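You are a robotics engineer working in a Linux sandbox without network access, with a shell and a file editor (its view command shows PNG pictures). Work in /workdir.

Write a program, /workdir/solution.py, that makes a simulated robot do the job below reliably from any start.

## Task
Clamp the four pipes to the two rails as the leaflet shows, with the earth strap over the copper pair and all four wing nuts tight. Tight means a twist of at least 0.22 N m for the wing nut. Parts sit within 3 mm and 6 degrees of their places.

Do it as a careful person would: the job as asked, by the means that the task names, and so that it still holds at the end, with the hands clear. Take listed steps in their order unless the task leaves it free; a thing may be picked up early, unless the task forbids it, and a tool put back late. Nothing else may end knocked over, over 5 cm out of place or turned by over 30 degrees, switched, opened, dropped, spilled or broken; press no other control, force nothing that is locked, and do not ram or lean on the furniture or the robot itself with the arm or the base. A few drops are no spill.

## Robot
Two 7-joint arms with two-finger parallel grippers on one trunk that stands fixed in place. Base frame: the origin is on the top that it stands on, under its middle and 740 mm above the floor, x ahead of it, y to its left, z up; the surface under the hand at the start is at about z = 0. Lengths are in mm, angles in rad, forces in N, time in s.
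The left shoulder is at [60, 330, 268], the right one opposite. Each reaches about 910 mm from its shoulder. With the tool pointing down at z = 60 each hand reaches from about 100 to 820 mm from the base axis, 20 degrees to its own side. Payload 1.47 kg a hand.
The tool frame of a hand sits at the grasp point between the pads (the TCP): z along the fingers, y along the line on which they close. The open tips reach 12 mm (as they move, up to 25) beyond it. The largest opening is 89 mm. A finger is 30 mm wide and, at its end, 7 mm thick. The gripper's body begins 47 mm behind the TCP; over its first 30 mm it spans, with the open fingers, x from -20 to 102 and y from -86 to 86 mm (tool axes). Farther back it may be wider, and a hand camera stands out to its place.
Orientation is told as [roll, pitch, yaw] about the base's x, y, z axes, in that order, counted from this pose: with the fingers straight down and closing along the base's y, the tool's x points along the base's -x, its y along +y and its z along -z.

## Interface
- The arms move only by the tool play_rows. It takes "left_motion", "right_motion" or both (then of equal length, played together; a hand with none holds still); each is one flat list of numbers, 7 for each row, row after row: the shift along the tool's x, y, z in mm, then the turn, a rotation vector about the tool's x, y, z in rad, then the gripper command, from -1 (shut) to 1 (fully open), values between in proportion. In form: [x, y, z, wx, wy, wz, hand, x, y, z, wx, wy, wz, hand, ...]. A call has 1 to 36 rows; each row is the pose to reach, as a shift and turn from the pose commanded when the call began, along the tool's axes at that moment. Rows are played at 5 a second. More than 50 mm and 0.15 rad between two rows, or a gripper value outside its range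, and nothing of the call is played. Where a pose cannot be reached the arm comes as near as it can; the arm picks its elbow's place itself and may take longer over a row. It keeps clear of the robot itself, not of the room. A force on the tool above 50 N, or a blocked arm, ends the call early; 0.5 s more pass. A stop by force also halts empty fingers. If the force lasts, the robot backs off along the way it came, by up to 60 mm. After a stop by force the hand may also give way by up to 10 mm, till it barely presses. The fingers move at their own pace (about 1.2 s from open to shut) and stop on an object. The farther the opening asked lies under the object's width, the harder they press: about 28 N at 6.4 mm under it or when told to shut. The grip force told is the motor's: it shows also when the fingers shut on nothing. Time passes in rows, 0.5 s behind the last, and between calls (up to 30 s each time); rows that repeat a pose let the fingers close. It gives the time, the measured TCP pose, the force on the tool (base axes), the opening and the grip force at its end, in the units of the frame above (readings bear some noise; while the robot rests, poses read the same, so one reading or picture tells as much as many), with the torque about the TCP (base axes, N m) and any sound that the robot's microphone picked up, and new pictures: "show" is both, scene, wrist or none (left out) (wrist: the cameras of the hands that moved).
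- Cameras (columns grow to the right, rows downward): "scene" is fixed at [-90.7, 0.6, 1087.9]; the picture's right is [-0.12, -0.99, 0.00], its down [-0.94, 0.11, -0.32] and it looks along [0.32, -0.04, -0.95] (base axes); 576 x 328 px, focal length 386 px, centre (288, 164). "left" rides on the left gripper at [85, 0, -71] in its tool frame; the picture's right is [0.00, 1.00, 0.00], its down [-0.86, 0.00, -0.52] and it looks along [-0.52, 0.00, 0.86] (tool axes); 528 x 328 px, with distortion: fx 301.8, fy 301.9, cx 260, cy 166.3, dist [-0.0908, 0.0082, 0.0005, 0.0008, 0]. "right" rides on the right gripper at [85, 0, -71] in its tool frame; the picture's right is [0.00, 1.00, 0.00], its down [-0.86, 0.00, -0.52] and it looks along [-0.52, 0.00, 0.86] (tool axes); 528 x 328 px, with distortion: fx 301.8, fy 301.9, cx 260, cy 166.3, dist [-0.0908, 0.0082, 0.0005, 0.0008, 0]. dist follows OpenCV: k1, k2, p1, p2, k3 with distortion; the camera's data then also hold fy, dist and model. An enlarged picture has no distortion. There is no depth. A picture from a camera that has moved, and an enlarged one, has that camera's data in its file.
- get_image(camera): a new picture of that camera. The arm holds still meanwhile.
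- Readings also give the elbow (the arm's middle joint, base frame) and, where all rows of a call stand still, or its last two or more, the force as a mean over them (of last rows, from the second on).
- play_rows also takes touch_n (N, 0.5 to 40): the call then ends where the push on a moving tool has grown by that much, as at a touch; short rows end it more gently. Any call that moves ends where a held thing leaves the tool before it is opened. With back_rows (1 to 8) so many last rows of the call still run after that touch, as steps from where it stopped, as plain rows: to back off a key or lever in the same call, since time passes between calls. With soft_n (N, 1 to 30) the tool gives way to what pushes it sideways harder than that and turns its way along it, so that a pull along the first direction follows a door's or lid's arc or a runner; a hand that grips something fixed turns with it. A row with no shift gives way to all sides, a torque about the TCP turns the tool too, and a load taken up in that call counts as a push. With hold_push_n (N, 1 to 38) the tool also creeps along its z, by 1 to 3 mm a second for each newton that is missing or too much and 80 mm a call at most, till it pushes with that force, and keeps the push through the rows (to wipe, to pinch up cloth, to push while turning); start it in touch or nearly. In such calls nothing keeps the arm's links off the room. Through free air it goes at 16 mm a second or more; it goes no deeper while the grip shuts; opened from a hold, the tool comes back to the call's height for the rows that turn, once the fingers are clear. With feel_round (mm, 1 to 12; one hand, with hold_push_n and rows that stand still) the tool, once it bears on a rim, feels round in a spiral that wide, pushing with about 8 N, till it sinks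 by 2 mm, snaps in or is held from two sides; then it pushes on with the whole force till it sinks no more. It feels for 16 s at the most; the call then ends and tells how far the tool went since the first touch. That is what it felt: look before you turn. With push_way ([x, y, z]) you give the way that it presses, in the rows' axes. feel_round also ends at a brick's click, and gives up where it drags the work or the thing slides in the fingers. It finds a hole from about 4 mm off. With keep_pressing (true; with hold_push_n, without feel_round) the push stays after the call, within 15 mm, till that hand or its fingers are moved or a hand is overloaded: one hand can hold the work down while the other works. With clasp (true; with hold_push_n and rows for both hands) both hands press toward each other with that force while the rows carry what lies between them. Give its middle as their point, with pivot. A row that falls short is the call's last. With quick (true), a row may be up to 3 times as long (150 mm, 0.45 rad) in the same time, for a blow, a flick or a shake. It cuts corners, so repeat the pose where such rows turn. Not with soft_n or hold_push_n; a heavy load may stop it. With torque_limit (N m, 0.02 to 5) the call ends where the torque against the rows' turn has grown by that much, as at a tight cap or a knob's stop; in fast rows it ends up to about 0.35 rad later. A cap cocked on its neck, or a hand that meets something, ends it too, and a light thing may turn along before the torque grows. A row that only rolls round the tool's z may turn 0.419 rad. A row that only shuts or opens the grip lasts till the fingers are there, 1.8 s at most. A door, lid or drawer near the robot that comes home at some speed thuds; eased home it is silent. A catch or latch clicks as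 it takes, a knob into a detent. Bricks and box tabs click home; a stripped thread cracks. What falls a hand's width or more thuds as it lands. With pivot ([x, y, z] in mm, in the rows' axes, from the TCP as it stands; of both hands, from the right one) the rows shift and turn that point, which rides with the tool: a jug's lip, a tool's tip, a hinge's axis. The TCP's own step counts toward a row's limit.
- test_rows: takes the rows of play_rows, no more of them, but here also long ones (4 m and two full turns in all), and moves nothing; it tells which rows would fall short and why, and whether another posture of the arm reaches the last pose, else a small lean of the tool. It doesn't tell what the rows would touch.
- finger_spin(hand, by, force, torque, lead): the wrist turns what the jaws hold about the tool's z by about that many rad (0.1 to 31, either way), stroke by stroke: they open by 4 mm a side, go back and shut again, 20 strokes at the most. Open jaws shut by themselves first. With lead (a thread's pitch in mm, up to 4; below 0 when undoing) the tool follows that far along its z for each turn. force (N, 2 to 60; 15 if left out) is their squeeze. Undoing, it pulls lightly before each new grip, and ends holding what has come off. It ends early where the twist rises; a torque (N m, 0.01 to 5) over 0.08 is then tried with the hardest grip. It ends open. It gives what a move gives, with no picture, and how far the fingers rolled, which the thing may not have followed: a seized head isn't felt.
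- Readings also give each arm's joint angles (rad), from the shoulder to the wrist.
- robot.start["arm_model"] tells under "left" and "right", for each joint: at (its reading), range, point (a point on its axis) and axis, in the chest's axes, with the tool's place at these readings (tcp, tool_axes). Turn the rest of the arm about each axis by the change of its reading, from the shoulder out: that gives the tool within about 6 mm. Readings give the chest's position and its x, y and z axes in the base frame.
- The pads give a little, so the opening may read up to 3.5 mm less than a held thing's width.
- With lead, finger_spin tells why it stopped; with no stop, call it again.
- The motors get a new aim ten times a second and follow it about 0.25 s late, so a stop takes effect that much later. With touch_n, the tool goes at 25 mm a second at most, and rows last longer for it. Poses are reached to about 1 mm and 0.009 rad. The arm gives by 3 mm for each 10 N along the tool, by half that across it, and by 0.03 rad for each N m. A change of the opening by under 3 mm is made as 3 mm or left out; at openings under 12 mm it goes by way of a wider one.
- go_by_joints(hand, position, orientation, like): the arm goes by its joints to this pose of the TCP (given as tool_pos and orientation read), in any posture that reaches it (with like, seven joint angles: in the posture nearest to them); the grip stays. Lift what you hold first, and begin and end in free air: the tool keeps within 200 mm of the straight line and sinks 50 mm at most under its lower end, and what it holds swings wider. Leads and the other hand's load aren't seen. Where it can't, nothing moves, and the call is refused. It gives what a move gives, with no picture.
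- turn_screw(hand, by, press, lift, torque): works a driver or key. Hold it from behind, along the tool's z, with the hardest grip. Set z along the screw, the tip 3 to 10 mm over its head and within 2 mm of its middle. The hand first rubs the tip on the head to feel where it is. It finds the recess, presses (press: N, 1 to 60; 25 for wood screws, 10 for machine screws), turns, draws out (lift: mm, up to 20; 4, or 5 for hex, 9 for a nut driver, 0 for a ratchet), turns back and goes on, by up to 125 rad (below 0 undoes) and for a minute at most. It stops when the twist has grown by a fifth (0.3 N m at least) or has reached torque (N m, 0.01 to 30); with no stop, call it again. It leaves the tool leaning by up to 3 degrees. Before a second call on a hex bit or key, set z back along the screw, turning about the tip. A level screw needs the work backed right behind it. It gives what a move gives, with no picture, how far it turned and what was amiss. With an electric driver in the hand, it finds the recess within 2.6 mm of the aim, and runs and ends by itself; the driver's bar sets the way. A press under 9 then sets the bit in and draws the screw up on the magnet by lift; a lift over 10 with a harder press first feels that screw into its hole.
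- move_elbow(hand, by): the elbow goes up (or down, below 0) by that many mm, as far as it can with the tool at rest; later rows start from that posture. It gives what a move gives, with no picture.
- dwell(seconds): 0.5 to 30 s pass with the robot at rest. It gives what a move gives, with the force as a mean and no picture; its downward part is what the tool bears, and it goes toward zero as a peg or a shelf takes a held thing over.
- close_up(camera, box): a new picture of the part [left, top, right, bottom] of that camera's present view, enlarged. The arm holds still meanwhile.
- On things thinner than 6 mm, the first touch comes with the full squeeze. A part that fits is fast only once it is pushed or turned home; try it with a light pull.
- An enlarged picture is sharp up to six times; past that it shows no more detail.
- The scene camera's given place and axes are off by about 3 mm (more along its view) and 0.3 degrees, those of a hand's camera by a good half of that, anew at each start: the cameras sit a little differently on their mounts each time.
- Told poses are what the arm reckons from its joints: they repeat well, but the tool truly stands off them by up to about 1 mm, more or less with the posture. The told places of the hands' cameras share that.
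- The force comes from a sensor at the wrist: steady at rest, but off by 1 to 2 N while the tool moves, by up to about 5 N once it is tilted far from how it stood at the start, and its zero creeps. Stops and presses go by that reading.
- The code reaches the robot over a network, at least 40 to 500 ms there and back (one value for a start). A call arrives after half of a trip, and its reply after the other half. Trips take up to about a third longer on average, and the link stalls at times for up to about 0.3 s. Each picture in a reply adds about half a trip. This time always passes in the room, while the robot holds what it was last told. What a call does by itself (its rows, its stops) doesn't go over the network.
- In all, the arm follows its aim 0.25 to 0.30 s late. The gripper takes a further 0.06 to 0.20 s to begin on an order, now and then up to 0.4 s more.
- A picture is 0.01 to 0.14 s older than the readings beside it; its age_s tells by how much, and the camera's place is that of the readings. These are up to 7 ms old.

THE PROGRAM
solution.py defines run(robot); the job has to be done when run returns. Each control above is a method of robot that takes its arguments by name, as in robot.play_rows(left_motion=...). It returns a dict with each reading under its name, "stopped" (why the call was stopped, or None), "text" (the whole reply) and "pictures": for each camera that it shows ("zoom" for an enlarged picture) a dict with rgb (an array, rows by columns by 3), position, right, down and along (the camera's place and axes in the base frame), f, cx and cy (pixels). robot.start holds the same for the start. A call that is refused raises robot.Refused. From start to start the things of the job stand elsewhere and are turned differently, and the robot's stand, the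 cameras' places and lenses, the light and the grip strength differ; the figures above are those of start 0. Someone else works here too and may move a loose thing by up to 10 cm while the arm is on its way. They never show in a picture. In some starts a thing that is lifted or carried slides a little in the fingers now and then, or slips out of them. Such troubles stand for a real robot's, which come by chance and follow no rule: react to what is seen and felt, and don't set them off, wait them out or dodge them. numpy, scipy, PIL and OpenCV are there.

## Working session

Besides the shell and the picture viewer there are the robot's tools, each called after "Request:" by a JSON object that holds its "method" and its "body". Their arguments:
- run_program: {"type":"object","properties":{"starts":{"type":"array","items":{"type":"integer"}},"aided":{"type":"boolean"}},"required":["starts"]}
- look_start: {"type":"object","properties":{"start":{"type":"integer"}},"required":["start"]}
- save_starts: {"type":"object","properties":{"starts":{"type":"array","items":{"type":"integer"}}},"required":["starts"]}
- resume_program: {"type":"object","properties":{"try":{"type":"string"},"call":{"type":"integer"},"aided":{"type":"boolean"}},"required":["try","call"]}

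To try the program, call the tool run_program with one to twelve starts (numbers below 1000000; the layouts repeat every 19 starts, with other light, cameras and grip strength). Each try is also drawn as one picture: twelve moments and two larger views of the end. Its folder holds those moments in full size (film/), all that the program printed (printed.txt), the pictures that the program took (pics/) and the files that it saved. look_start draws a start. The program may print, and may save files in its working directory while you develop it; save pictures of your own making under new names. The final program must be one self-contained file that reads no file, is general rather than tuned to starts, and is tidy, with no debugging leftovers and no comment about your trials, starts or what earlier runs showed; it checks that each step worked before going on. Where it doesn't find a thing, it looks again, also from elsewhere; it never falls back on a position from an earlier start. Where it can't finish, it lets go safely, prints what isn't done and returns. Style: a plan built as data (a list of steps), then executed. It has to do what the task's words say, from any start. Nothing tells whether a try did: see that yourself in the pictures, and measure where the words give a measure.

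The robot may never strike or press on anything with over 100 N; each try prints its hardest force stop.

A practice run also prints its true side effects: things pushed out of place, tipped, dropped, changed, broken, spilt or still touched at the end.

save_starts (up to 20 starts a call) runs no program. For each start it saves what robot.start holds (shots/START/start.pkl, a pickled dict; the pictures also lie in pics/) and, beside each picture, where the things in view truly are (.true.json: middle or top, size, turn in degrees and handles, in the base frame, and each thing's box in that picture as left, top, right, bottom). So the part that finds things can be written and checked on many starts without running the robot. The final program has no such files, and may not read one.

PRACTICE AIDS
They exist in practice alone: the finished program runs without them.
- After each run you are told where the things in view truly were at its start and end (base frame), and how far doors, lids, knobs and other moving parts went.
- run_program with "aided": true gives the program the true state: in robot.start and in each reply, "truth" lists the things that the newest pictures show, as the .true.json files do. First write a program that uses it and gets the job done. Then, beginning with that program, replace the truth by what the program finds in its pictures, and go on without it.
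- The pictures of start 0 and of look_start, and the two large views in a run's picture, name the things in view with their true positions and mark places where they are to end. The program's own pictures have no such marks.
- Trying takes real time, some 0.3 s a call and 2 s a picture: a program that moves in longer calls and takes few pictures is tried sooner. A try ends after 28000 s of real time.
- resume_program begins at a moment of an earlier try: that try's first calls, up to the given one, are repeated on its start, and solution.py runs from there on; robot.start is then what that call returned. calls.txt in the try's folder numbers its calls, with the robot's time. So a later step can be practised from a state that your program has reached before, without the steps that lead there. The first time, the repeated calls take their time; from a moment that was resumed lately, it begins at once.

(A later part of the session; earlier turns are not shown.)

```bash
cd /workdir; cat src/g_room.py src/h_grasp.py
```

```text
# ---------------------------------------------------------------------------------------------
# The room, and the ways of an arm through it
# ---------------------------------------------------------------------------------------------

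TALLEST, TABLE_DEPTH, LINK_RADIUS = 280, 735, 52


def lattice(xs, ys, zs, step):
    """Points that fill a box."""
    lines = [np.linspace(low, high, int(np.ceil(abs(high - low) / step)) + 1) for low, high in (xs, ys, zs)]
    return np.stack(np.meshgrid(*lines), -1).reshape(-1, 3)


@lru_cache(32)
def finger_points(opening, shut):
    """Points of the space that the fingers sweep as they shut from one opening to another."""
    tip, face = max(tip_length(opening), tip_length(shut)), opening / 2
    points = np.r_[lattice(span(15.5), (shut / 2, face + 7), (tip, tip), 3.5),
                   lattice(span(15.5), (face, face + 7), (tip - 30, tip - 10), 10),
                   lattice(span(8), (face + 10.5, face + 14), (tip - 10, tip - 10), 4),
                   lattice(span(14), (face + 8, face + 17), (tip - 42, tip - 42), 5)]
    return np.r_[points, points * (1, -1, 1)]


@lru_cache(32)
def body_points(opening):
    """Points on the gripper's links, its body and its camera."""
    return np.r_[lattice(span(6), span(53 + 0.36 * opening), (-47, -47), 7),
                 lattice((-20, 26), span(52), (-47, -47), 12), lattice(span(36), span(52), (-150, -100), 25),
                 lattice((69, 102), span(15), (-98, -67), 16), lattice((-55, -32), span(25), (-118, -82), 25)]


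def hand_gaps(chain, tools, opening):
    """How far the hand stays from the room that the robot keeps free around its columns."""
    balls = np.array([(80, 0, -89, 97), *((0, side * opening / 2, tip_length(opening) - 18, 126) for side in (1, -1)),
                      *((0, side * (45 + 0.3 * opening), -60, 91) for side in (1, -1))])
    (x, y, z), (ahead, aside, _) = np.moveaxis(moved(tools, balls[:, :3]), -1, 0), chain.shoulder
    return (np.linalg.norm([x - ahead, np.abs(y) - abs(aside), np.minimum(0, z - 110)], axis=0) - balls[:, 3]).min(-1)


def self_gaps(chain, joints, opening):
    """The same for the hand and the wrist together."""
    (tools, points, _), (ahead, aside, _) = chain.forward(joints), chain.shoulder
    own = np.linalg.norm(moved(tools, [(0, 0, -WRIST_LENGTH)])[:, 0, :2] - (ahead, aside), axis=1) - 155
    other = np.linalg.norm(points[:, 5, :2] - (ahead, -aside), axis=1) - 193
    return np.min([hand_gaps(chain, tools, opening), own, other], 0)


def upper_arm_gaps(chain, joints, points):
    """How far points stay from the upper arm, which juts out sideways at the shoulder."""
    _, pivots, axes = chain.forward(joints)
    along, aside, radii = np.array([(0, 0, 0.3, 0.6, 1), (0, 75, 65, 0, 0), (65, 65, 60, 55, 75)])[..., None]
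    balls = chain.shoulder + along * (pivots[:, 3:4] - chain.shoulder) + aside * axes[:, 1:2]
    return (np.linalg.norm(points[:, None] - balls[:, :, None], axis=-1) - radii).min((1, 2))


class Room:
    """What stands on the table: fixtures, loose parts, mounted parts, and clutter of unknown kind."""
    CELL, CORNER, CELLS = TopView.CELL / 2, TopView.CORNER, tuple(2 * n for n in TopView.CELLS)

    def __init__(self, shoulders):
        self.fixtures = [(MAST, shift()), *((COLUMN, shift(x, y)) for x, y, _ in shoulders)]
        self.loose, self.mounted = [], []
        self.clutter = np.full(TopView.CELLS, TALLEST)
        self.key = self.last_space = None

    @property
    def plate(self):
        return self.fixtures[-1][1]

    def clear_around(self, part):
        """Forget the clutter and the doubtful sightings at a part: they may have been the part itself."""
        self.loose = [other for other in self.loose if other.quality > SURE or not other.reaches(part, 30)]
        cells = (moved(part.place, part.kind.shape.corners)[:, :2] - self.CORNER) / TopView.CELL
        covered = cv2.fillPoly(np.zeros(TopView.CELLS, np.uint8), [cv2.convexHull(cells[:, ::-1].astype(np.int32))], 1)
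        self.clutter = self.clutter * ~grown(covered, 30 / TopView.CELL)

    def things(self, without=None):
        return self.fixtures + [(p.kind.shape, p.place) for p in self.loose + self.mounted if p is not without]

    def space(self, without=None):
        key = [(shape, place.tobytes()) for shape, place in self.things(without)], self.clutter.sum()
        if key != self.key:
            self.key, self.last_space = key, Space(self.heights(without))
        return self.last_space

    def heights(self, without):
        faces, canvas = [], np.zeros(self.CELLS, np.float32)
        for shape, place in self.things(without):
            corners = moved(place, shape.corners)
            cells = np.round((corners[:, :2] - self.CORNER)[:, ::-1] / self.CELL * 8).astype(np.int32)
            tops = np.maximum.reduceat(corners[:, 2], shape.cuts[:-1])
            faces += [(float(tops[i]), cells[shape.cuts[i]:shape.cuts[i + 1]])
                      for i in np.flatnonzero(shape.normals @ place[2, :3] > 0.01)]
        for top, cells in sorted(faces, key=lambda face: face[0]):
            cv2.fillPoly(canvas, [cells], top, shift=3)
        canvas[int((TABLE_DEPTH - self.CORNER[0]) / self.CELL):] = 1000
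        return np.maximum(canvas, np.kron(self.clutter, np.ones((2, 2))).astype(np.float32))


class Space:
    """Tells how far points and arms stay above the things in the room."""

    def __init__(self, heights):
        self.layers = {0: heights}

    def ground(self, points, margin=0):
        """The greatest height within the margin around each point."""
        cells = int(round(margin / Room.CELL))
        if cells not in self.layers:
            disc = cv2.getStructuringElement(cv2.MORPH_ELLIPSE, (2 * cells + 1,) * 2)
            self.layers[cells] = cv2.dilate(self.layers[0], disc)
        index = np.clip(np.round((points[..., :2] - Room.CORNER) / Room.CELL).astype(int), 0, np.array(Room.CELLS) - 1)
        return self.layers[cells][index[..., 0], index[..., 1]]

    def lowest(self, points, margin):
        return np.min([self.ground(points + offset) for offset in lattice(span(margin), span(margin), (0, 0), 8)], 0)

    def sunk(self, shape, place):
        """The share of a shape that would lie in or under other things."""
        points = moved(place, shape.points)
        return (points[:, 2] < self.ground(points) - 2).mean()

    def headroom(self, tools, points, margin):
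        points = moved(np.asarray(tools), points)
        return (points[..., 2] - self.ground(points, margin)).min(-1)

    def fits_hand(self, tools, opening, margin, headroom, load=None):
        fits = self.headroom(tools, finger_points(opening, opening), margin) > headroom
        if load is not None:
            fits &= self.headroom(tools, moved(load.place, load.kind.shape.points[::3]), margin) > headroom
        return fits & (self.headroom(tools, body_points(opening), max(margin, 6)) > max(headroom, 3))

    def fits_links(self, chain, joints):
        """Whether the flange, the two ends of the wrist and the forearm, which may pass its own shoulder, stay clear."""
        tools, points, axes = chain.forward(joints)
        elbow, wrist, across = points[:, 3:4], points[:, 5:6], 20 * axes[:, 5:6]
        centres = np.concatenate([moved(tools, [(0, 0, -190), (0, 0, -WRIST_LENGTH)]), wrist - across, wrist + across,
                                  (elbow + 2 * wrist) / 3], 1)
        clear = centres[..., 2] - self.ground(centres, LINK_RADIUS) > (45, 60, 100, 100, 70)
        clear[:, -1] |= (np.linalg.norm((centres[:, -1] - chain.shoulder)[:, :2], axis=1) < 110) & (centres[:, -1, 2] > 360)
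        return clear.all(1)

    def reach(self, arm, tools, opening, margin, headroom, like=None):
        """Postures for these tool poses, and which of them the arm can take without touching anything."""
        tools = np.asarray(tools).reshape(-1, 4, 4)
        joints, able = np.zeros((len(tools), 7)), self.fits_hand(tools, opening, margin, headroom)
        if able.any():
            joints[able], reached = arm.chain.postures(tools[able], None if like is None else like[able])
            able[able] = (reached & self.fits_links(arm.chain, joints[able])
                          & (self_gaps(arm.chain, joints[able], opening) > -3))
        return joints, able

    def in_sight(self, eyes, target):
        rays = np.asarray(eyes) - target
        points = target + unit(rays)[:, None] * np.linspace(40, np.linalg.norm(rays, axis=1), 40).T[..., None]
        return (points[..., 2] > self.ground(points, 8)).all(1)


def home(joints):
    """A posture with the hand high up; if the wrist is turned over, one from which it can be turned back."""
    side = turned_over(joints)
    middle = (-0.3, 0, 2.3, 2.85 * side, 0.45) if side else (0.05, 0, 1.7, 0, 1.39)
    return np.array([np.clip(joints[0], -2, 1.1), *middle, joints[6]])


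def climb(arm, tool, joints, level):
    """Postures straight above a pose, up to that level; in short steps near a column, which a bowed way would touch."""
    height = level - tool[2, 3]
    if height < 15:
        return []
    count = 1 + int(height / 100) * int(hand_gaps(arm.chain, tool, arm.opening) < 30)
    postures, reached = arm.chain.solve([raised(tool, height * (i + 1) / count) for i in range(count)], [joints] * count)
    return list(postures[reached])


def routes(arm, goal, posture):
    """Lists of postures that lead to the goal: ever higher ones, also ahead of the mast or by the home circle."""
    ends, both = (arm.aim, goal), (arm.joints, posture)
    flips = [home(joints) for joints in both if turned_over(joints) and turned_over(arm.joints) != turned_over(posture)]
    for level in (0, 80, 120, 170, 230, 300, 360):
        rises, falls = climb(arm, arm.aim, arm.joints, level), climb(arm, goal, posture, level)[::-1]
        yield [*rises, *flips, *falls, posture]
        if level > 150 and min(end[0, 3] for end in ends) < 170:
            porches = [downward((max(190, end[0, 3]), end[1, 3], max(level, end[2, 3])), heading(end)) for end in ends]
            (out, back), reached = arm.chain.solve(porches, ([arm.joints, *rises][-1], [*falls, posture][0]))
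            yield [*rises, *[out] * int(reached[0]), *flips, *[back] * int(reached[1]), *falls, posture]
        if level > 150 or flips:
            yield [*rises, *map(home, both), *falls, posture]


def legs(chain, start, end):
    """The move split until each leg keeps near to its straight line, and postures all along it."""
    between_ends = np.linspace(start, end, int(np.abs(end - start).max() / 0.03) + 3)
    points = chain.forward(between_ends)[0][:, :3, 3]
    sink = min(points[0, 2], points[-1, 2]) - points[:, 2].min()
    if sink > 35 or np.linalg.norm(points - np.linspace(points[0], points[-1], len(points)), axis=1).max() > 160:
        middle = (start + end) / 2
        return legs(chain, start, middle)[0] + legs(chain, middle, end)[0], between_ends
    return [end], between_ends


def follow(arm, stops, goal):
    """Go from posture to posture; tells whether the robot found its way.

    It finds odd postures only from near by, so the way to them, and any way it has refused, is cut into short legs.
    """
    for count, stop in enumerate(stops, 1):
        origin, start, end = arm.aim, arm.joints, goal if count == len(stops) else arm.chain.forward(stop[None])[0][0]
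        short = np.linspace(start, stop, int(np.linalg.norm(stop - start) / 0.7) + 2)[1:]
        if (len(short) == 1 or max(abs(start[4]), abs(stop[4])) < 1) and arm.jump(end, stop):
            continue
        if arm.aim is not origin or len(short) == 1:
            return False
        refusals = 0
        for tool, joints in zip([*arm.chain.forward(short)[0][:-1], end], short):
            origin = arm.aim
            refusals = 0 if arm.jump(tool, joints) else refusals + 1 + (arm.aim is not origin or tool is end)
            if refusals > 1:
                return False
    return True


def travel(arm, space, goal, posture):
    """Take the arm through free air to the goal, by a roomy way if there is one; tells whether it got there."""
    def clearance(joints):
        tools, opening = arm.chain.forward(joints)[0], round(arm.opening)
        from_ends = np.minimum(*(np.linalg.norm(tools[:, :3, 3] - end[:3, 3], axis=1) for end in (arm.aim, goal)))
        grades = sum(space.fits_hand(tools, opening, *room, arm.load).astype(int) for room in ((4, 5), (8, 12), (16, 28)))
        grades = np.where((from_ends < 50) & (grades > 0), 3, grades) * space.fits_links(arm.chain, joints)
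        gaps = hand_gaps(arm.chain, tools, opening)
        grades *= gaps > min(-2, gaps[0], gaps[-1]) - 4
        if arm.load:
            points = moved(tools @ arm.load.place, arm.load.kind.shape.points[::5])
            grades *= np.minimum(upper_arm_gaps(arm.chain, joints, points),
                                 upper_arm_gaps(arm.other.chain, arm.other.joints[None], points)) > 12
        return np.where(from_ends < 12, 3, grades).min()

    def ways():
        narrow = []
        for route in routes(arm, goal, posture):
            pieces = [legs(arm.chain, a, b) for a, b in zip([arm.joints, *route], route)]
            grade = clearance(np.concatenate([piece[1] for piece in pieces]))
            stops = np.array([stop for piece in pieces for stop in piece[0]])
            if grade == 3:
                yield stops
            elif grade:
                narrow.append((grade, stops))
        yield from (stops for _, stops in sorted(narrow, key=lambda way: -way[0]))

    for _ in range(4):
        origin = arm.aim
        for stops in ways():
            if follow(arm, stops, goal):
                return True
            if arm.aim is not origin:
                break
        if arm.aim is origin and not slip_out(arm, space):
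            break
    return False


def slip_out(arm, space):
    """Feel the way up and outward from a cramped pose; tells whether the hand moved."""
    opening, origin, joints = round(arm.opening), arm.aim, arm.joints[None]
    if (space.fits_hand(origin, opening, 16, 28, arm.load) and space.fits_links(arm.chain, joints)[0]
            and self_gaps(arm.chain, joints, opening)[0] > 40):
        return False
    offsets = [(x, y, z) for x, y, z in product((0, 60, -60), (0, 60, -60), (30, 80))]
    paths = np.array([[shift(*np.multiply(offset, i / 8)) @ origin for i in range(1, 9)] for offset in offsets])
    ends, reached = arm.chain.solve(paths[:, -1], joints.repeat(len(paths), 0))
    rooms = sum(weight * space.fits_hand(paths, opening, *room, arm.load).sum(1)
                for weight, room in ((5, (0, 0)), (2, (4, 5)), (1, (16, 28))))
    rooms = rooms + np.minimum(60, self_gaps(arm.chain, ends, opening)) / 5 - 10 * ~reached
    for path in paths[np.argsort(-rooms, kind='stable')[:6]]:
        if arm.can(list(path)):
            arm.play(list(path), touch_n=4)
            break
    return distance(arm.aim, origin) > 10
# ---------------------------------------------------------------------------------------------
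< truncated lines 281-313 >
... cost=2.5)] * int(length < 80)


def pipe_grips(radius):
    return [Grip((0, 1, 0), 2 * radius, radius + 6, 5, spare=9, slides=(0, 20, -20))]


WING_FLATS = Grip((0, 1, 0), 4, 9.5, 7, spare=20)
WING_TIPS = Grip((1, 0, 0), 39, 17, 2.5, spare=9, slides=(0, 7, -7), centre=(0, 0, 19.5), touchy=2.7)
FINGER_BACK, FINGER_EDGES = (Grip((0, 1, 0), width, 17, 0, spare=0) for width in (0, 15))
GRIPS = {
    SMALL_SADDLE: block_grips(SMALL_SADDLE, 14), LARGE_SADDLE: block_grips(LARGE_SADDLE, 16),
    SMALL_TOP: block_grips(SMALL_TOP, 9.5), LARGE_TOP: block_grips(LARGE_TOP, 10),
    HOT_PIPE: pipe_grips(11), COLD_PIPE: pipe_grips(11), WASTE_PIPE: pipe_grips(16),
    STRAP: [Grip((0, 1, 0), 22, 13, 7, slides=(0, 10, -10)), Grip((0, 0, 1), 12, 13, 7, centre=(0, 0, 14))],
    NUT: [WING_FLATS, WING_TIPS, Grip((0, 0, 1), 21, 17, 2, spare=10, slides=(0, 5, -5), cost=10),
          *(Grip((side * 0.66, 0, -0.75), 31.7, 17, 2, 9, (0, 7, -7), (-side * 3.3, 0, 11.2), 6) for side in (1, -1))]}
PITCHES, ROLLS = (0, 10, -10, 20, -20, 30, -30, 45, -45), (0, 10, -10, 20, -20, 30, -30)
PUSHERS = [*product([FINGER_BACK], (90, -90), (0, -15)), *product([FINGER_EDGES], (0, 180), (0, 15, 30))]
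PUSH_GAP, PUSH_LOSS, NEAR_EDGE = 5, 15, 10
LOOK_RAY = np.array([-np.sin(np.radians(25)), 0, np.cos(np.radians(25))])
LOOK_SHIFTS = (0, 0, 0), (-15, 0, 22), (20, 0, 0), (0, 22, 15), (0, -22, 15)


@dataclass(eq=False)
class Grasp:
    """The tool's pose at a part, and either the part's pose in the shut fingers or the way it is pushed."""
    grip: Grip
    tool: np.ndarray
    held: np.ndarray
    cost: float
    push: tuple = (0, 0, 0)
    arm: Arm = None
    posture: np.ndarray = None
    direct: bool = False

    @property
    def before(self):
        return self.tool @ shift(z=-self.grip.bite - 18)

    @property
    def path(self):
        poses = self.arm.aim, self.before, self.tool, shift(*self.push) @ self.tool
        return [step for start, goal in zip(poses, poses[1:]) for step in self.arm.line(goal, start=start)]


@dataclass(eq=False)
class Load:
    """What a hand holds, with its pose in the tool, which is a guess once it has turned in the fingers."""
    kind: Kind
    place: np.ndarray
    grip: Grip
    known: bool = True


def plain_hold(kind):
    """A part as it lies in the fingers when it was taken upright, from straight above."""
    grip = GRIPS[kind][0]
    return Load(kind, inverse(downward((0, 0, kind.shape.high[2] - grip.bite + tip_length(grip.width)), 0)), grip)


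def look_pose(tool, shape, place):
    """A tool pose, turned like the given one, from which the camera has the whole part in view."""
    seen = CAMERA[:3, 3] + max(190, 2.7 * shape.radius) * LOOK_RAY
    return pose(moved(place, shape.middle) - tool[:3, :3] @ seen, tool[:3, :3])


def overlaps(tools, part, grip):
    """How far the pads reach over the part, on the side where it is least; below 0 if they meet a wider piece of it."""
    points = part.kind.shape.points
    outward = (points - grip.middle(part.kind)) @ grip.across
    local = moved(np.linalg.inv(tools) @ part.place, points)
    depths = np.where(np.abs(local[..., 0]) < 14.5, tip_length(grip.width) - local[..., 2], -9)
    blocked = depths[:, np.abs(outward) > grip.width / 2 + 2].max(1, initial=0) > 4
    return np.where(blocked, -9, np.minimum(*(depths[:, side * outward > grip.width / 2 - 1.2].max(1) for side in (1, -1))))


def pinched(tool, part, grip):
    """The part's pose in the tool, once the pads have turned it square and brought it to the middle."""
    held = inverse(tool) @ part.place
    centre, across = moved(held, grip.middle(part.kind)), held[:3, :3] @ grip.across
    axis = np.cross(across, (0, np.sign(across[1]), 0))
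    return nudge(np.r_[centre * (1, 0, 1), unit(axis) * np.arcsin(np.linalg.norm(axis))]) @ shift(*-centre) @ held


def scoops(nut):
    """Level grips across a wing nut in any direction, for narrow places; it turns as the fingers shut."""
    shape = nut.kind.shape
    for bearing in range(0, 180, 12):
        across = turn('z', bearing)[:3, 0] @ nut.place[:3, :3]
        along = (shape.points - shape.middle) @ across
        yield Grip(across, round(np.ptp(along)), 17, 2, 7, (0, 4, -4, 8, -8),
                   shape.middle + across * (along.max() + along.min()) / 2, 16)


def grasps(space, part):
    """The grasps at which the hand has room, whichever arm takes them."""
    points, found = moved(part.place, part.kind.shape.points), []
    for grip in (*GRIPS[part.kind], *(scoops(part) if part.kind is NUT and part.perched else ())):
        across = part.place[:3, :3] @ grip.across
        slope = np.degrees(np.arcsin(across[2].clip(-1, 1)))
        choices = np.array([choice for choice in product((0, 180), grip.slides, PITCHES, ROLLS)
                            if abs(choice[3] - slope) < 27])
        if not len(choices):
            continue
        frame = shift(*moved(part.place, grip.middle(part.kind))[:2]) @ turn('z', np.degrees(np.arctan2(-across[0], across[1])))
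        along = moved(inverse(frame), points)[:, 0]
        tops = {slide: min(points[:, 2].max(), points[np.abs(along - slide) < 14.5, 2].max(initial=0) + 1)
                for slide in grip.slides}
        deep = shift(z=grip.bite / 2 - tip_length(grip.width))
        tools = np.array([frame @ shift(slide, 0, tops[slide] - grip.bite / 2) @ turn('x', roll)
                          @ downward((0, 0, 0), flip, pitch) @ deep for flip, slide, pitch, roll in choices])
        askew = np.abs(choices[:, 3] - (slope - np.clip(slope, -12, 12)))
        costs = grip.cost + np.abs(choices) @ (0, 1 / 14, grip.touchy / 12, grip.touchy / 10) + 0.3 * grip.touchy * askew
        best = np.full(len(choices), np.inf)
        lifts = np.zeros(len(choices))
        for margin, tightness in ((4, 0), (2, 1), (0, 7)):
            lift = np.maximum(0, 0.8 - space.headroom(tools, finger_points(grip.opening, grip.width), margin))
            lifted = np.array([raised(tool, height) for tool, height in zip(tools, lift)])
            overlap = overlaps(lifted, part, grip)
            cost = np.where(overlap >= grip.overlap, costs + tightness + 3 * grip.overlap / overlap.clip(1), np.inf)
            lifts, best = np.where(cost < best, lift, lifts), np.minimum(cost, best)
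        for i in np.flatnonzero(np.isfinite(best)):
            tool = raised(tools[i], lifts[i])
            found.append(Grasp(grip, tool, pinched(tool, part, grip), best[i]))
    return found


def awkwardness(space, arms, outlines):
    """A cost for how hard a part is to take from each of these places, given as the corners of the part."""
    middles = outlines.mean(1)
    cramped = sum(cost * (space.ground(outlines, margin).max(1) > height)
                  for margin, height, cost in ((8, 0, 4), (18, 0, 3), (30, 20, 3), (60, 40, 3)))
    radii = np.min([[arm.radius(middle) for middle in middles] for arm in arms], 0)
    return (cramped + np.interp(radii, (70, 88, 100, 150, 200, 260, 560, 700), (80, 26, 16, 7, 3, 0, 0, 6))
            + np.interp(middles[:, 0], (0, 120), (8, 0)))


def push_cost(part):
    """The least that it costs to push a part and then to take it."""
    return 8 if part.place[2, 2] > 0.9 else 13 if part.kind is NUT else 21


def pushers(height):
    """Ways to set the fingers against a part of this height that lies ahead along x; with their grips and costs."""
    for (grip, flip, ahead), aside in product(PUSHERS, range(-45, 46, 15)):
        axes = turn('y', ahead) @ turn('x', aside) @ downward((0, 0, 0), flip)
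        x, y, z = moved(axes, finger_points(grip.width, grip.width)).T
        front, side = x[z < z.min() + height + 3].max(), y[z < z.min() + 7].mean()
        for off in (0, 6, -6) if not aside else (0, -4 * np.sign(aside)):
            cost = (ahead / 17) ** 2 + abs(aside) / 10 + abs(off) / 2
            yield grip, shift(-PUSH_GAP - front, off - side, 1.5 - z.min()) @ axes, cost


def pushes(space, arms, part):
    """Strokes of the fingers that slide a part along the table to where it is easier to take."""
    corners = moved(part.place, part.kind.shape.points[::2])
    bottom, height = corners[:, 2].min(), np.ptp(corners[:, 2])
    lengths, settings, found = np.arange(0, 191, 10), list(pushers(height)), []
    for bearing in heading(part.place) + np.arange(0, 360, 15):
        frame = shift(*part.middle[:2]) @ turn('z', bearing)
        slides = lengths[:, None] * frame[:3, 0]
        sunk = (space.ground(corners + slides[:, None]) > corners[:, 2] + 1).mean(1)
        free = np.cumprod((sunk < sunk[0] + 0.02) & (slides[:, 0] >= min(0, NEAR_EDGE - part.middle[0]))) > 0
        awkward = awkwardness(space, arms, corners + np.maximum(0, lengths - PUSH_LOSS)[:, None, None] * frame[:3, 0])
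        drifts = np.minimum(20, 0.4 * lengths)[:, None] * frame[:3, 1]
        astray = np.max([awkwardness(space, arms, corners + (slides + side * drifts)[:, None]) for side in (1, -1)], 0)
        costs = (push_cost(part) + awkward + 10 * (awkward > awkward[0] - 3) + lengths / 150
                 + np.maximum.accumulate((astray - awkward[0]).clip(0)) / 4)
        costs = np.where(lengths < 40, np.inf, costs)[free]
        rear = frame @ shift(moved(inverse(frame), corners)[:, 0].min(), 0, bottom)
        for grip, setting, cost in settings if np.isfinite(costs).any() else ():
            tool, tips = rear @ setting, finger_points(grip.width, grip.width)
            if space.headroom(tool, tips, 2) < 1.5 - 0.3 * height:
                continue
            path = np.array([shift(*slide) @ tool for slide in slides[free]])
            lifts = np.maximum.accumulate(np.maximum(0, 1.5 - space.headroom(path, tips, 2)))
            able = (lifts < 0.3 * height) & (space.headroom(path, body_points(grip.width), 6) > 3)
            totals = np.where(np.cumprod(able), costs + lifts / 2 + cost, np.inf)
            found += [Grasp(grip, raised(tool, lifts[i]), None, totals[i], slides[i] + PUSH_GAP * frame[:3, 0])
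                      for i in {totals[:count].argmin() for count in (6, 11, 20)} if np.isfinite(totals[i])]
    return found


def strain(arm, joints, opening):
    """A cost for postures that are far folded or stretched, near the end of the wrist's roll, or near a column."""
    wrists = moved(arm.chain.forward(joints)[0], [(0, 0, -WRIST_LENGTH)])[:, 0]
    radii = np.linalg.norm(wrists[:, :2] - arm.chain.shoulder[:2], axis=1)
    return (np.interp(radii, (190, 260, 560, 700), (1.5, 0, 0, 2)) + np.interp(abs(joints[:, 6]), (1.6, 3), (0, 1))
            + np.interp(self_gaps(arm.chain, joints, opening), (-3, 6, 40), (3, 1, 0)) + 2 * abs(turned_over(joints)))


def within_reach(arm, space, part, options):
    """Those of the grasps that this arm can look at and come to, with the arm's strain in their cost."""
    kept = []
    for grip in {option.grip for option in options}:
        some = [option for option in options if option.grip is grip]
        tools = np.array([option.tool for option in some])
        looks = np.array([look_pose(tool, part.kind.shape, part.place) for tool in tools])
        joints, able = space.reach(arm, tools, grip.opening, 0, 0.5)
        for back in (12, 30, 55):
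            able &= space.fits_hand(tools @ shift(z=-back), grip.opening, 0, 0.5)
        if some[0].held is None:
            ends = np.array([shift(*option.push) @ option.tool for option in some])
            able[able] = space.reach(arm, ends[able], grip.opening, 0, 0.5, joints[able])[1]
        costs = strain(arm, joints, grip.opening) + [option.cost for option in some]
        for offset in LOOK_SHIFTS:
            seen = able.copy()
            seen[able] = space.reach(arm, looks[able] @ shift(*offset), grip.opening, 6, 8, joints[able])[1]
            kept += [replace(some[i], arm=arm, posture=joints[i], cost=costs[i] + 2 * any(offset)) for i in np.flatnonzero(seen)]
            able &= ~seen
    return kept


def righting(kind, place):
    """Turns in which a part may be put down, with a cost for how far from upright it then lies.

    A part that is let go tipped falls over by itself.
    """
    def either_way(axis, angle, cost):
        return [(turn(axis, side * angle), cost) for side in (1, -1)]

    as_it_is = pose(axes=settled(kind, place)[:3, :3])
    if kind is NUT:
        upright = [way for tip in (0, 24, 28, 32, 36, 40) for way in either_way('x', tip, max(0, tip - 30) / 5)]
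        return [*upright, *either_way('x', 100, 8), (as_it_is, 12)]
    ways = [(np.eye(4), 0), (as_it_is, 16)]
    if kind is STRAP:
        ways += [way for tip, cost in ((30, 2), (34, 3), (38, 4), (126, 9)) for way in either_way('x', tip, cost)]
    elif kind not in PIPES and abs(place[2, 0]) < 0.7:
        ways += either_way('y', 90, 8)
    return ways


def set_down_pose(load, rest):
    """The tool's pose when the load is over the origin, in this turn and as low as the hand can open; and its height."""
    place, grip = rest @ shift(*-load.kind.shape.middle), load.grip
    tool = raised(place, -moved(place, load.kind.shape.corners)[:, 2].min()) @ inverse(load.place)
    height = max(0, 3 - moved(tool, body_points(grip.opening))[:, 2].min(),
                 -0.5 - moved(tool, finger_points(grip.opening, grip.width))[:, 2].min())
    return raised(tool, height), height


def ways_down(load, place):
    """Tool poses that put a load, which was taken in this pose, on the table at the origin; the cheapest first."""
    ways = [(cost, *set_down_pose(load, rest)) for rest, cost in righting(load.kind, place)]
    ways = [(cost + height / 4 + max(0, lean(tool) - 45) / 30, tool) for cost, tool, height in ways
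            if lean(tool) < 73 and height <= (0 if load.kind is NUT and cost < 8 else 15)]
    return sorted(ways, key=lambda way: way[0])


def set_down_poses(arm, space, tool, user):
    """That tool pose at free spots which the user arm reaches well, the best first."""
    load = arm.load
    spots = lattice((160, 560), span(720, arm.chain.shoulder[1]), (0, 0), 40)
    spots = spots[(space.ground(spots, load.kind.shape.radius + 36) == 0) & (np.abs(spots[:, 1]) < 1000)]
    costs = np.array([np.interp(user.radius(spot), (150, 300, 520, 700), (9, 0, 0, 4))
                      + np.interp(arm.radius(spot), (150, 300, 520, 700), (5, 0, 0, 2))
                      + np.interp(spot[0], (160, 320), (3, 0))
                      + np.linalg.norm(spot - arm.aim[:3, 3]) / 400 for spot in spots])
    best = np.argsort(costs)[:30]
    tools = np.array([shift(*spots[i]) @ turn('z', yaw) @ tool for i in best for yaw in range(0, 360, 30)])
    joints, able = space.reach(arm, [raised(tool, 6) for tool in tools], load.grip.opening, 12, 3)
    costs = np.repeat(costs[best], 12) + strain(arm, joints, load.grip.opening) + np.abs(joints - arm.joints).sum(1) / 7
    costs += np.interp(np.abs(joints[:, 6]), (0.4, 0.7), (1, 0))
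    return [tools[i] for i in np.argsort(costs) if able[i]]
```

```bash
cd /workdir; sed -n 1,400p src/i_job.py
```

```text
# ---------------------------------------------------------------------------------------------
# Looking, fetching and putting down
# ---------------------------------------------------------------------------------------------

RELAY_COST, RELEASE, SECTORS, SPIN_OPENING = 4, 7, (210, 180, 150), 50
SLIDES = list(product((-4, 0, 4), (0, 4, 8), (-16, -8, 0, 8, 16)))
LONG_SLIDES = [(x, 0, 0) for x in range(-24, 25, 4) if abs(x) > 4]


class Workplace:
    """Both arms and what they know of the room."""

    def __init__(self, robot, kinds):
        self.arms = [Arm(robot, side) for side in ('left', 'right')]
        self.arms[1].other, self.arms[0].other = self.arms
        self.room = Room([arm.chain.shoulder for arm in self.arms])
        self.kinds, self.plates, self.mishaps, self.losses, self.phantoms = kinds, {}, [], [], []
        self.refused, self.detours = [], Counter()

    def wanted(self, kind):
        return self.kinds.count(kind) - sum(part.kind is kind for part in self.room.mounted)

    def user_of(self, step):
        """The arm that is best placed for the step's seat."""
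        def drawbacks(arm):
            unable = step.kind is not None and not self.seat_poses(arm, step, plain_hold(step.kind))
            return unable, abs(arm.radius(moved(self.plates[arm], step.seat[:3, 3])) - 450)
        return min(self.plates, key=drawbacks)

    def send(self, arm, goal, final=None):
        (posture,), (able,) = arm.chain.postures(goal, None if final is None else arm.chain.postures(final)[0])
        return able and travel(arm, self.room.space(), goal, posture)

    def park(self, arm):
        if distance(arm.aim, arm.parking) > 20:
            self.send(arm, arm.parking)

    def move(self, arm, goal, final=None):
        """Take an arm through free air to a pose from which it can go on to the final one; tells whether it did."""
        self.park(arm.other)
        return self.send(arm, goal, final)

    def view(self, arm, target, reach, bearing=None, pitch=25):
        """Bring the camera to where it sees the target, as near to that bearing and pitch as it can get."""
        space, choices = self.room.space(), np.array(list(product(range(0, 360, 20), (30, 15, 0, -15))))
        tools = np.array([viewpoint(target, turned, reach, tipped, above=8) for turned, tipped in choices])
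        joints, able = space.reach(arm, tools, round(arm.opening), 16, 30)
        able &= space.in_sight((tools @ CAMERA)[:, :3, 3], target)
        costs = np.abs(choices[:, 1] - pitch) / 15 + strain(arm, joints, arm.opening) + (
            0.5 * np.abs(joints - arm.joints).sum(1) if bearing is None
            else np.abs((choices[:, 0] - bearing + 180) % 360 - 180) / 15)
        return any(self.move(arm, tools[i]) for i in [i for i in np.argsort(costs) if able[i]][:6])

    def sweep(self, depth):
        """Pictures of the whole table, taken along a line at this depth, with the arm that took each."""
        pictures = {}
        for arm in self.arms[::-1]:
            shoulder = arm.chain.shoulder[1]
            for y in shoulder + np.sign(shoulder) * np.arange(-230, 571, 200):
                outward = 90 * np.sign(y - shoulder)
                if any(self.move(arm, viewpoint((depth, y, 0), b, 450, 21, 10)) for b in (outward, -outward)):
                    pictures.update({arm.photo(box): arm for box in ((0, 0, 330, 215), (198, 0, 528, 215))})
        return pictures

    def survey(self):
        """Find the plate, the rack and the leaflet, measure the cameras on the plate, and find the loose parts."""
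        room, pictures = self.room, {}
        for arm in self.arms:
            if arm.aim[2, 3] < 350:
                arm.go(raised(arm.aim, 350 - arm.aim[2, 3]))
        for depth in (320, 400, 260):
            pictures.update(self.sweep(depth))
            table = TopView(pictures)
            found = [(shape, *find_fixture(pictures, shape, table.match(pattern, yaws)), least)
                     for shape, pattern, yaws, least in FIXTURES]
            if all(borne > least for *_, borne, least in found):
                break
        else:
            raise Trouble("the plate, the rack and the leaflet didn't all show")
        rack, leaflet, plate = (place for _, place, *_ in found)
        room.fixtures += [(RACK, rack), (LEAFLET, leaflet), (PLATE, plate)]
        room.clutter = TopView(pictures, room.things()).clutter(TALLEST)
        for arm in self.arms[::-1]:
            self.calibrate(arm)
        if not self.plates:
            raise Trouble("no camera gets a good view of the plate")
        for picture, arm in pictures.items():
            picture.camera = picture.told @ arm.mount
        room.fixtures[-3] = RACK, find_fixture(pictures, RACK, rack)[0]
        for picture in pictures:
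            self.take_in(picture, set(self.kinds), DOUBTFUL)
            picture.forget()
        room.loose = [part for part in room.loose if part.quality > SURE or self.is_lacking(part.kind)]
        room.clutter = TopView(pictures, room.things()).clutter(TALLEST)

    def calibrate(self, arm):
        """Measure the plate, and how the arm's camera sits, from four sides; in doubt, from four others."""
        middle, best = moved(self.room.plate, (0, 0, 30)), 0.6
        outward = np.degrees(np.arctan2(*(middle - arm.chain.shoulder)[1::-1]))
        for turned in (outward, outward + 40) if arm.radius(middle) < 760 else ():
            pictures = [arm.photo((40, 0, 488, 278))
                        for bearing, pitch, reach in ((-120, 10, 330), (-40, 25, 300), (40, 0, 330), (130, 15, 300))
                        if self.view(arm, middle, reach, turned + bearing, pitch)]
            if len(pictures) < 3:
                continue
            mount, plate, borne = calibrate(pictures, PLATE, self.room.plate)
            if borne > best:
                plate = max((plate, plate @ turn('z', 180)),
                            key=lambda place: support([match_edges(picture, STUDS, place, 1) for picture in pictures]))
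                best, arm.mount, self.plates[arm], self.room.fixtures[-1] = borne, mount, plate, (PLATE, plate)
            if best > 0.8:
                return

    def take_in(self, picture, kinds, least, every_rest=False):
        """Bring the list of loose parts up to date with what a picture shows with at least this quality."""
        room = self.room
        settled = picture.shown(room.fixtures + [(part.kind.shape, part.place) for part in room.mounted])
        for seen in sorted(spot_parts(picture, kinds, settled, every_rest), key=lambda part: -part.quality):
            rivals = [part for part in room.loose if part.clashes(seen)]
            if self.is_likely(seen) and seen.quality > max([least] + [part.quality for part in rivals]):
                room.loose = [part for part in room.loose if part not in rivals] + [seen]

    def known(self, kind):
        return [part for part in self.room.loose if part.kind is kind and part.quality > SURE]

    def is_lacking(self, kind):
        return len(self.known(kind)) < self.wanted(kind)

    def is_likely(self, seen):
        """Whether a sighting is within reach, and neither of the robot, nor of the leaflet, nor of a mistaken thing."""
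        if min(arm.radius(seen.middle) for arm in self.arms) > 850:
            return False
        on_robot = any(np.linalg.norm((seen.middle - moved(foot, (-back, 0, 0)))[:2]) < 62
                       for shape, foot in self.room.fixtures[:3] for back in (0, 70 * (shape is COLUMN)))
        x, y, _ = moved(inverse(self.room.fixtures[-2][1]), seen.middle)
        mistaken = seen.quality < 0.85 and any(
            part.kind is seen.kind and np.linalg.norm(part.middle - seen.middle) < 12 for part in self.phantoms)
        return not (on_robot or mistaken or (x > 0 and abs(y) < 215))

    def scan(self, kind, spot, bearing):
        """Look at a spot of the table; tells whether a part of this kind has turned up there."""
        room = self.room
        spot = np.array([*spot[:2], min(40, room.space().ground(spot))])
        arms = sorted(self.arms, key=lambda arm: abs(arm.radius(spot) - 350))
        arm = next((arm for arm in arms if self.view(arm, spot, 330, bearing)), None)
        if arm is None:
            return False
        picture = arm.photo((40, 0, 488, 278))
        room.loose = [part for part in room.loose if not vanished(picture, part)]
        earlier = self.known(kind)
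        self.take_in(picture, {other for other in self.kinds if self.wanted(other)}, SURE)
        if len(self.known(kind)) <= len(earlier):
            self.take_in(picture, {kind}, DOUBTFUL, every_rest=True)
        for part in self.known(kind):
            if part not in earlier and room.space(without=part).sunk(kind.shape, part.place) > 0.05:
                room.loose.remove(part)
                if not self.rummage(kind, part.middle):
                    room.loose.append(replace(part, quality=SURE))
        return len(self.known(kind)) > len(earlier)

    def rummage(self, kind, spot):
        """Look at a spot from four sides; tells whether a part of this kind has turned up on or between other things."""
        room, spot, pictures = self.room, np.array([*spot[:2], 40]), []
        room.loose = [part for part in room.loose if part.quality > SURE or np.linalg.norm(part.middle - spot) > 100]
        for arm in sorted(self.arms, key=lambda arm: abs(arm.radius(spot) - 400)):
            if len(pictures) < 3 and not arm.load:
                arm.set_grip(FULL_OPENING)
                pictures += [arm.photo_of(spot[None], HEAP_REACH + kind.shape.radius)
                             for bearing, pitch in ((0, 0), (90, 15), (180, 0), (270, 15))
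                             if self.view(arm, spot, 300, heading(room.plate) + bearing, pitch)]
        seen = sight_perched(pictures, kind, spot, room) if len(pictures) > 1 else None
        if seen is None or seen.quality <= SURE:
            return False
        room.loose.append(seen)
        return True

    def looks(self, kind, near):
        """Where to look for a part: around where it may be, where one was lost before, and all over the table."""
        yield from product([self.scan], [near], (None, 0, 120, 240))
        if self.is_lacking(kind) and self.detours['vain search'] < 3:
            lost_at = [spot for other, spot in self.losses[::-1] if other is kind and spot is not near][:2]
            yield from product([self.scan], lost_at, (60, 180, 300))
            heaps = list(moved(self.room.plate, lattice(span(55), span(115), (0, 0), 115)))
            heaps += [near] * int(min(np.linalg.norm((spot - near)[:2]) for spot in heaps) > 80)
            spots = lattice((90, 550), span(840), (0, 0), 240)
            yield from sorted([*product([self.rummage], heaps), *product([self.scan], spots, [None])],
                              key=lambda look: min(np.linalg.norm((look[1] - spot)[:2]) for spot in (near, *lost_at)))
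            self.detours['vain search'] += 1

    def search(self, kind, near):
        """Look until a part of this kind turns up; if none does, the doubtful sightings are kept for a closer look."""
        earlier = list(self.room.loose)
        if any(look(kind, *where) for look, *where in self.looks(kind, near)):
            self.room.loose = [part for part in self.room.loose if part.quality > SURE or part in earlier]
        else:
            self.phantoms.clear()

    def inspect(self, arm, part):
        """Measure a loose part from close by."""
        kind, shape = part.kind, part.kind.shape
        picture = arm.photo_of(moved(part.place, shape.corners), 18)
        others = picture.shown(self.room.things(without=part))

        def refit(place, slack):
            place, borne = fit([picture], shape, place, slack, 4, others=others)
            return Sighting(kind, place, borne * min(1, likeness(picture, shape, place, others) * (1 + part.perched)))
        seen = refit(part.place, (4, 4, 0.3, 0.5, 0.5, 4))
        if not part.perched and (seen.quality < 0.8 or kind is NUT):
            spot = moved(part.place, shape.middle if kind.anchor is None else kind.anchor)
            floor = max(0, moved(part.place, shape.corners)[:, 2].min())
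            rival = sight(picture, kind, (*spot[:2], floor * (floor > 2)), 14, range(len(kind.rests)), others)
            seen = max(seen, refit(rival.place, (2, 2, 0.5, 3, 3, 2)), key=lambda option: option.quality)
        if seen.quality < SURE - 0.1 * (part.quality > SURE):
            self.room.loose.remove(part)
            self.phantoms.append(part)
            raise Missing(f"the {kind.name} isn't where it was seen", kind, part.middle)
        part.place, part.quality = seen.place, max(seen.quality, SURE + 0.01)

    def is_refused(self, arm, tool):
        return any(by is arm and distance(tool, other) < 12 and angle_between(tool, other) < 7
                   for by, other in self.refused)

    def seat_poses(self, arm, step, load, headroom=0.5):
        """Tool poses at which the arm can mount what it holds, with their costs, the best first."""
        if arm not in self.plates:
            return []
        space, seat, grip = self.room.space(), self.plates[arm] @ step.seat, load.grip
        tools = np.array([seat @ turn('z', yaw) @ inverse(load.place) for yaw in step.yaws])
        joints, able = space.reach(arm, tools, grip.width + RELEASE, 0, headroom)
        able &= (lean(tools) < step.lean) & space.reach(arm, raised(tools, 75), grip.width, 6, 3, joints)[1]
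        costs = strain(arm, joints, grip.opening) + lean(tools) / 15
        if step.kind is NUT:
            for angle in range(30, step.sweep + 1, 30):
                turned = joints + np.eye(7)[6] * arm.chain.clockwise * np.radians(angle)
                able &= np.abs(turned[:, 6]) < arm.chain.limits[6, 1] - 0.05
                able &= space.fits_hand(tools @ turn('z', angle), SPIN_OPENING, 2, 0.5)
                costs = np.maximum(costs, strain(arm, turned, SPIN_OPENING))
            outward = self.plates[arm][:3, 0] * np.sign(step.seat[0, 3])
            costs += 2 * step.fetch * (1 + tools[:, :3, 0] @ outward)
        return sorted(((costs[i], tools[i]) for i in np.flatnonzero(able) if not self.is_refused(arm, tools[i])),
                      key=lambda option: option[0])

    def best_grasp(self, step, part):
        """The cheapest way on with this part: straight to the step's seat, by way of a free spot, or a push."""
        space = self.room.space(without=part)
        setback = 4 * sum(np.linalg.norm(spot - part.middle) < 25 for spot in self.mishaps)
        best = None
        for option in self.ranked(space, part, grasps(space, part)):
            if best and option.cost + setback >= best.cost:
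                break
            load = Load(part.kind, option.held, option.grip)
            ways = [(RELAY_COST + cost + self.detours['relay'] * (2 + cost / 4), False)
                    for cost, _ in ways_down(load, option.tool @ option.held)[:1]]
            if step.accepts(load):
                ways += [(cost / 2, True) for cost, _ in self.seat_poses(option.arm, step, load)[:1]]
            for cost, direct in ways:
                if not best or option.cost + setback + cost < best.cost:
                    best = replace(option, cost=option.cost + setback + cost, direct=direct)
        limit = best.cost - 2 * self.detours['push'] if best else np.inf
        strokes = pushes(space, self.arms, part) if push_cost(part) < limit else []
        strokes = sorted((stroke for stroke in strokes if stroke.cost < limit), key=lambda stroke: stroke.cost)
        for first in range(0, len(strokes), 600):
            options = self.ranked(space, part, strokes[first:first + 600])
            if options and options[0].cost < limit:
                return options[0]
        return best

    def ranked(self, space, part, options):
        """The options that an arm can take, the cheapest first."""
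        options = [option for arm in self.arms if arm.radius(part.middle) < 850
                   for option in within_reach(arm, space, part, options) if not self.is_refused(arm, option.tool)]
        for option in options:
            option.cost += 1.5 * (not self.is_looking(option, part))
        return sorted(options, key=lambda option: option.cost)

    @staticmethod
    def is_looking(grasp, part):
        look = look_pose(grasp.tool, part.kind.shape, part.place)
        return (distance(grasp.arm.aim, look) < 32 and angle_between(grasp.arm.aim, look) < 25
                and turned_over(grasp.arm.joints) == turned_over(grasp.posture))

    def choose(self, step):
        """The part of the step's kind that is easiest to take; if none can be taken, what is known is put in doubt."""
        while True:
            parts = sorted((part for part in self.room.loose if part.kind is step.kind), key=lambda part: -part.quality)
            plans = [(self.best_grasp(step, part), part, rank >= self.wanted(step.kind))
                     for rank, part in enumerate(parts) if rank < self.wanted(step.kind) or part.quality > SURE]
            plans = [(grasp.cost + 30 * (part.quality <= SURE) + 40 * spare * (1 - part.quality) - 50 * part.perched, part)
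                     for grasp, part, spare in plans if grasp]
            if plans:
                return min(plans, key=lambda plan: plan[0])[1]
            self.detours['doubt'] += 1
            self.refused.clear()
            known = self.known(step.kind)
            if self.detours['doubt'] > 6:
                raise Trouble(f'no {step.kind.name} is to be had')
            if self.detours['doubt'] % 2:
                for part in known:
                    self.room.clear_around(part)
            else:
                self.room.loose = [part for part in self.room.loose if part not in known]
                self.search(step.kind, known[0].middle if known else self.room.plate[:3, 3])

    def look_at(self, grasp, part):
        """Take the hand, turned as for the grasp, to where it sees the part; tells whether it got there."""
        looks = np.array([look_pose(grasp.tool, part.kind.shape, part.place) @ shift(*offset) for offset in LOOK_SHIFTS])
        postures = np.tile(grasp.posture, (len(looks), 1))
        able = self.room.space(without=part).reach(grasp.arm, looks, grasp.grip.opening, 6, 8, postures)[1]
        return any(self.move(grasp.arm, look, grasp.tool) for look in looks[able][:3])

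    def approach(self, step, part):
        """Bring a hand to where it sees the part and can go on to grasp it."""
        measured = 0
        for _ in range(40):
            grasp = self.best_grasp(step, part)
            if grasp is None:
                break
            arm = grasp.arm
            self.park(arm.other)
            if abs(arm.grip - grasp.grip.opening) > 1:
                arm.set_grip(grasp.grip.opening)
            if measured and self.is_looking(grasp, part):
                if arm.can(grasp.path):
                    return grasp
            elif arm.could(grasp.tool) and self.look_at(grasp, part):
                if measured < 4:
                    self.inspect(arm, part)
                measured += 1
                continue
            self.refused.append((arm, grasp.tool))
        raise Trouble(f'no hand gets at the {part.kind.name}')

    def take(self, step, part):
        """Pick the part up, or push it to where that can be done; gives the grasp."""
        grasp = self.approach(step, part)
        try:
            if grasp.arm.go(grasp.before):
                raise Trouble(f"the hand doesn't get down to the {part.kind.name}")
            (self.push if grasp.held is None else self.pick)(part, grasp)
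        except Trouble as trouble:
            self.refused.append((grasp.arm, grasp.tool))
            self.mishaps.append(part.middle)
            if part.perched and part in self.room.loose:
                self.room.loose.remove(part)
                raise Missing(str(trouble), part.kind, part.middle) from trouble
            raise
        return grasp

    def push(self, part, grasp):
        arm, tool, way = grasp.arm, grasp.tool, unit(grasp.push)
        stop = arm.go(tool, 5, touch_n=3) or arm.go(shift(*grasp.push) @ tool, 3, touch_n=12)
        self.detours['push'] += 1
        slid = max(0, (arm.tool - tool)[:3, 3] @ way)
        behind = shift(*-min(slid, 4) * way) @ raised(arm.aim, 2)
        upward = [behind, raised(behind, 20), raised(behind, 45)]
        arm.play(upward if arm.can(upward) else [behind, behind @ shift(z=-20), behind @ shift(z=-45)])
        arm.set_grip(SPIN_OPENING)
        self.room.loose.remove(part)
        self.search(part.kind, part.middle + 0.7 * slid * way)
        if stop and slid < 30:
            raise Trouble(f"the {part.kind.name} can't be pushed that way")

    def pick(self, part, grasp):
        arm, grip, tool = grasp.arm, grasp.grip, grasp.tool
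        above = tool @ shift(z=-grip.bite - 30)
        on_floor = overlaps(tool[None], part, grip)[0] < 7 and part.kind is NUT
        arm.go(raised(tool, -4 * on_floor), 5, touch_n=2 if on_floor else 4)
        if arm.tool[2, 3] > tool[2, 3] + 3:
            arm.go(above)
            raise Trouble(f'the fingers met something on the way to the {part.kind.name}')
        if on_floor:
            arm.go(raised(arm.aim, 1.2))
        arm.set_grip(0)
        width = arm.opening
        as_planned = -3.6 < width - grip.width < 2.5
        if width < 2 or not (as_planned or (part.kind is NUT and grip is not WING_FLATS)):
            arm.set_grip(grip.opening)
            arm.go(above)
            raise Trouble(f'the fingers shut on {width:.0f} mm instead of {grip.width:.0f} mm')
        self.room.loose.remove(part)
        arm.load = Load(part.kind, shift(*-between(tool, arm.tool)[:3] * (1, 0, 1)) @ grasp.held, grip, as_planned)
        arm.go(above, 15)
        self.lift_clear(arm)
        self.measure_load(arm)

    def lift_clear(self, arm):
        """Raise the hand until it and its load are free of the things below."""
        tools = np.array([raised(arm.aim, height) for height in range(0, 100, 10)])
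        first = np.argmax(self.room.space().fits_hand(tools, round(arm.opening), 6, 10, arm.load))
        if first:
            arm.go(tools[first], 15)

    @staticmethod
    def measure_load(arm):
        """See how the load lies in the fingers, in which it may have slid or turned."""
        load, shape = arm.load, arm.load.kind.shape
        if load.kind in PIPES or not load.known:
            return 1
        picture = arm.photo_of(moved(arm.tool @ load.place, shape.corners), 8)
```

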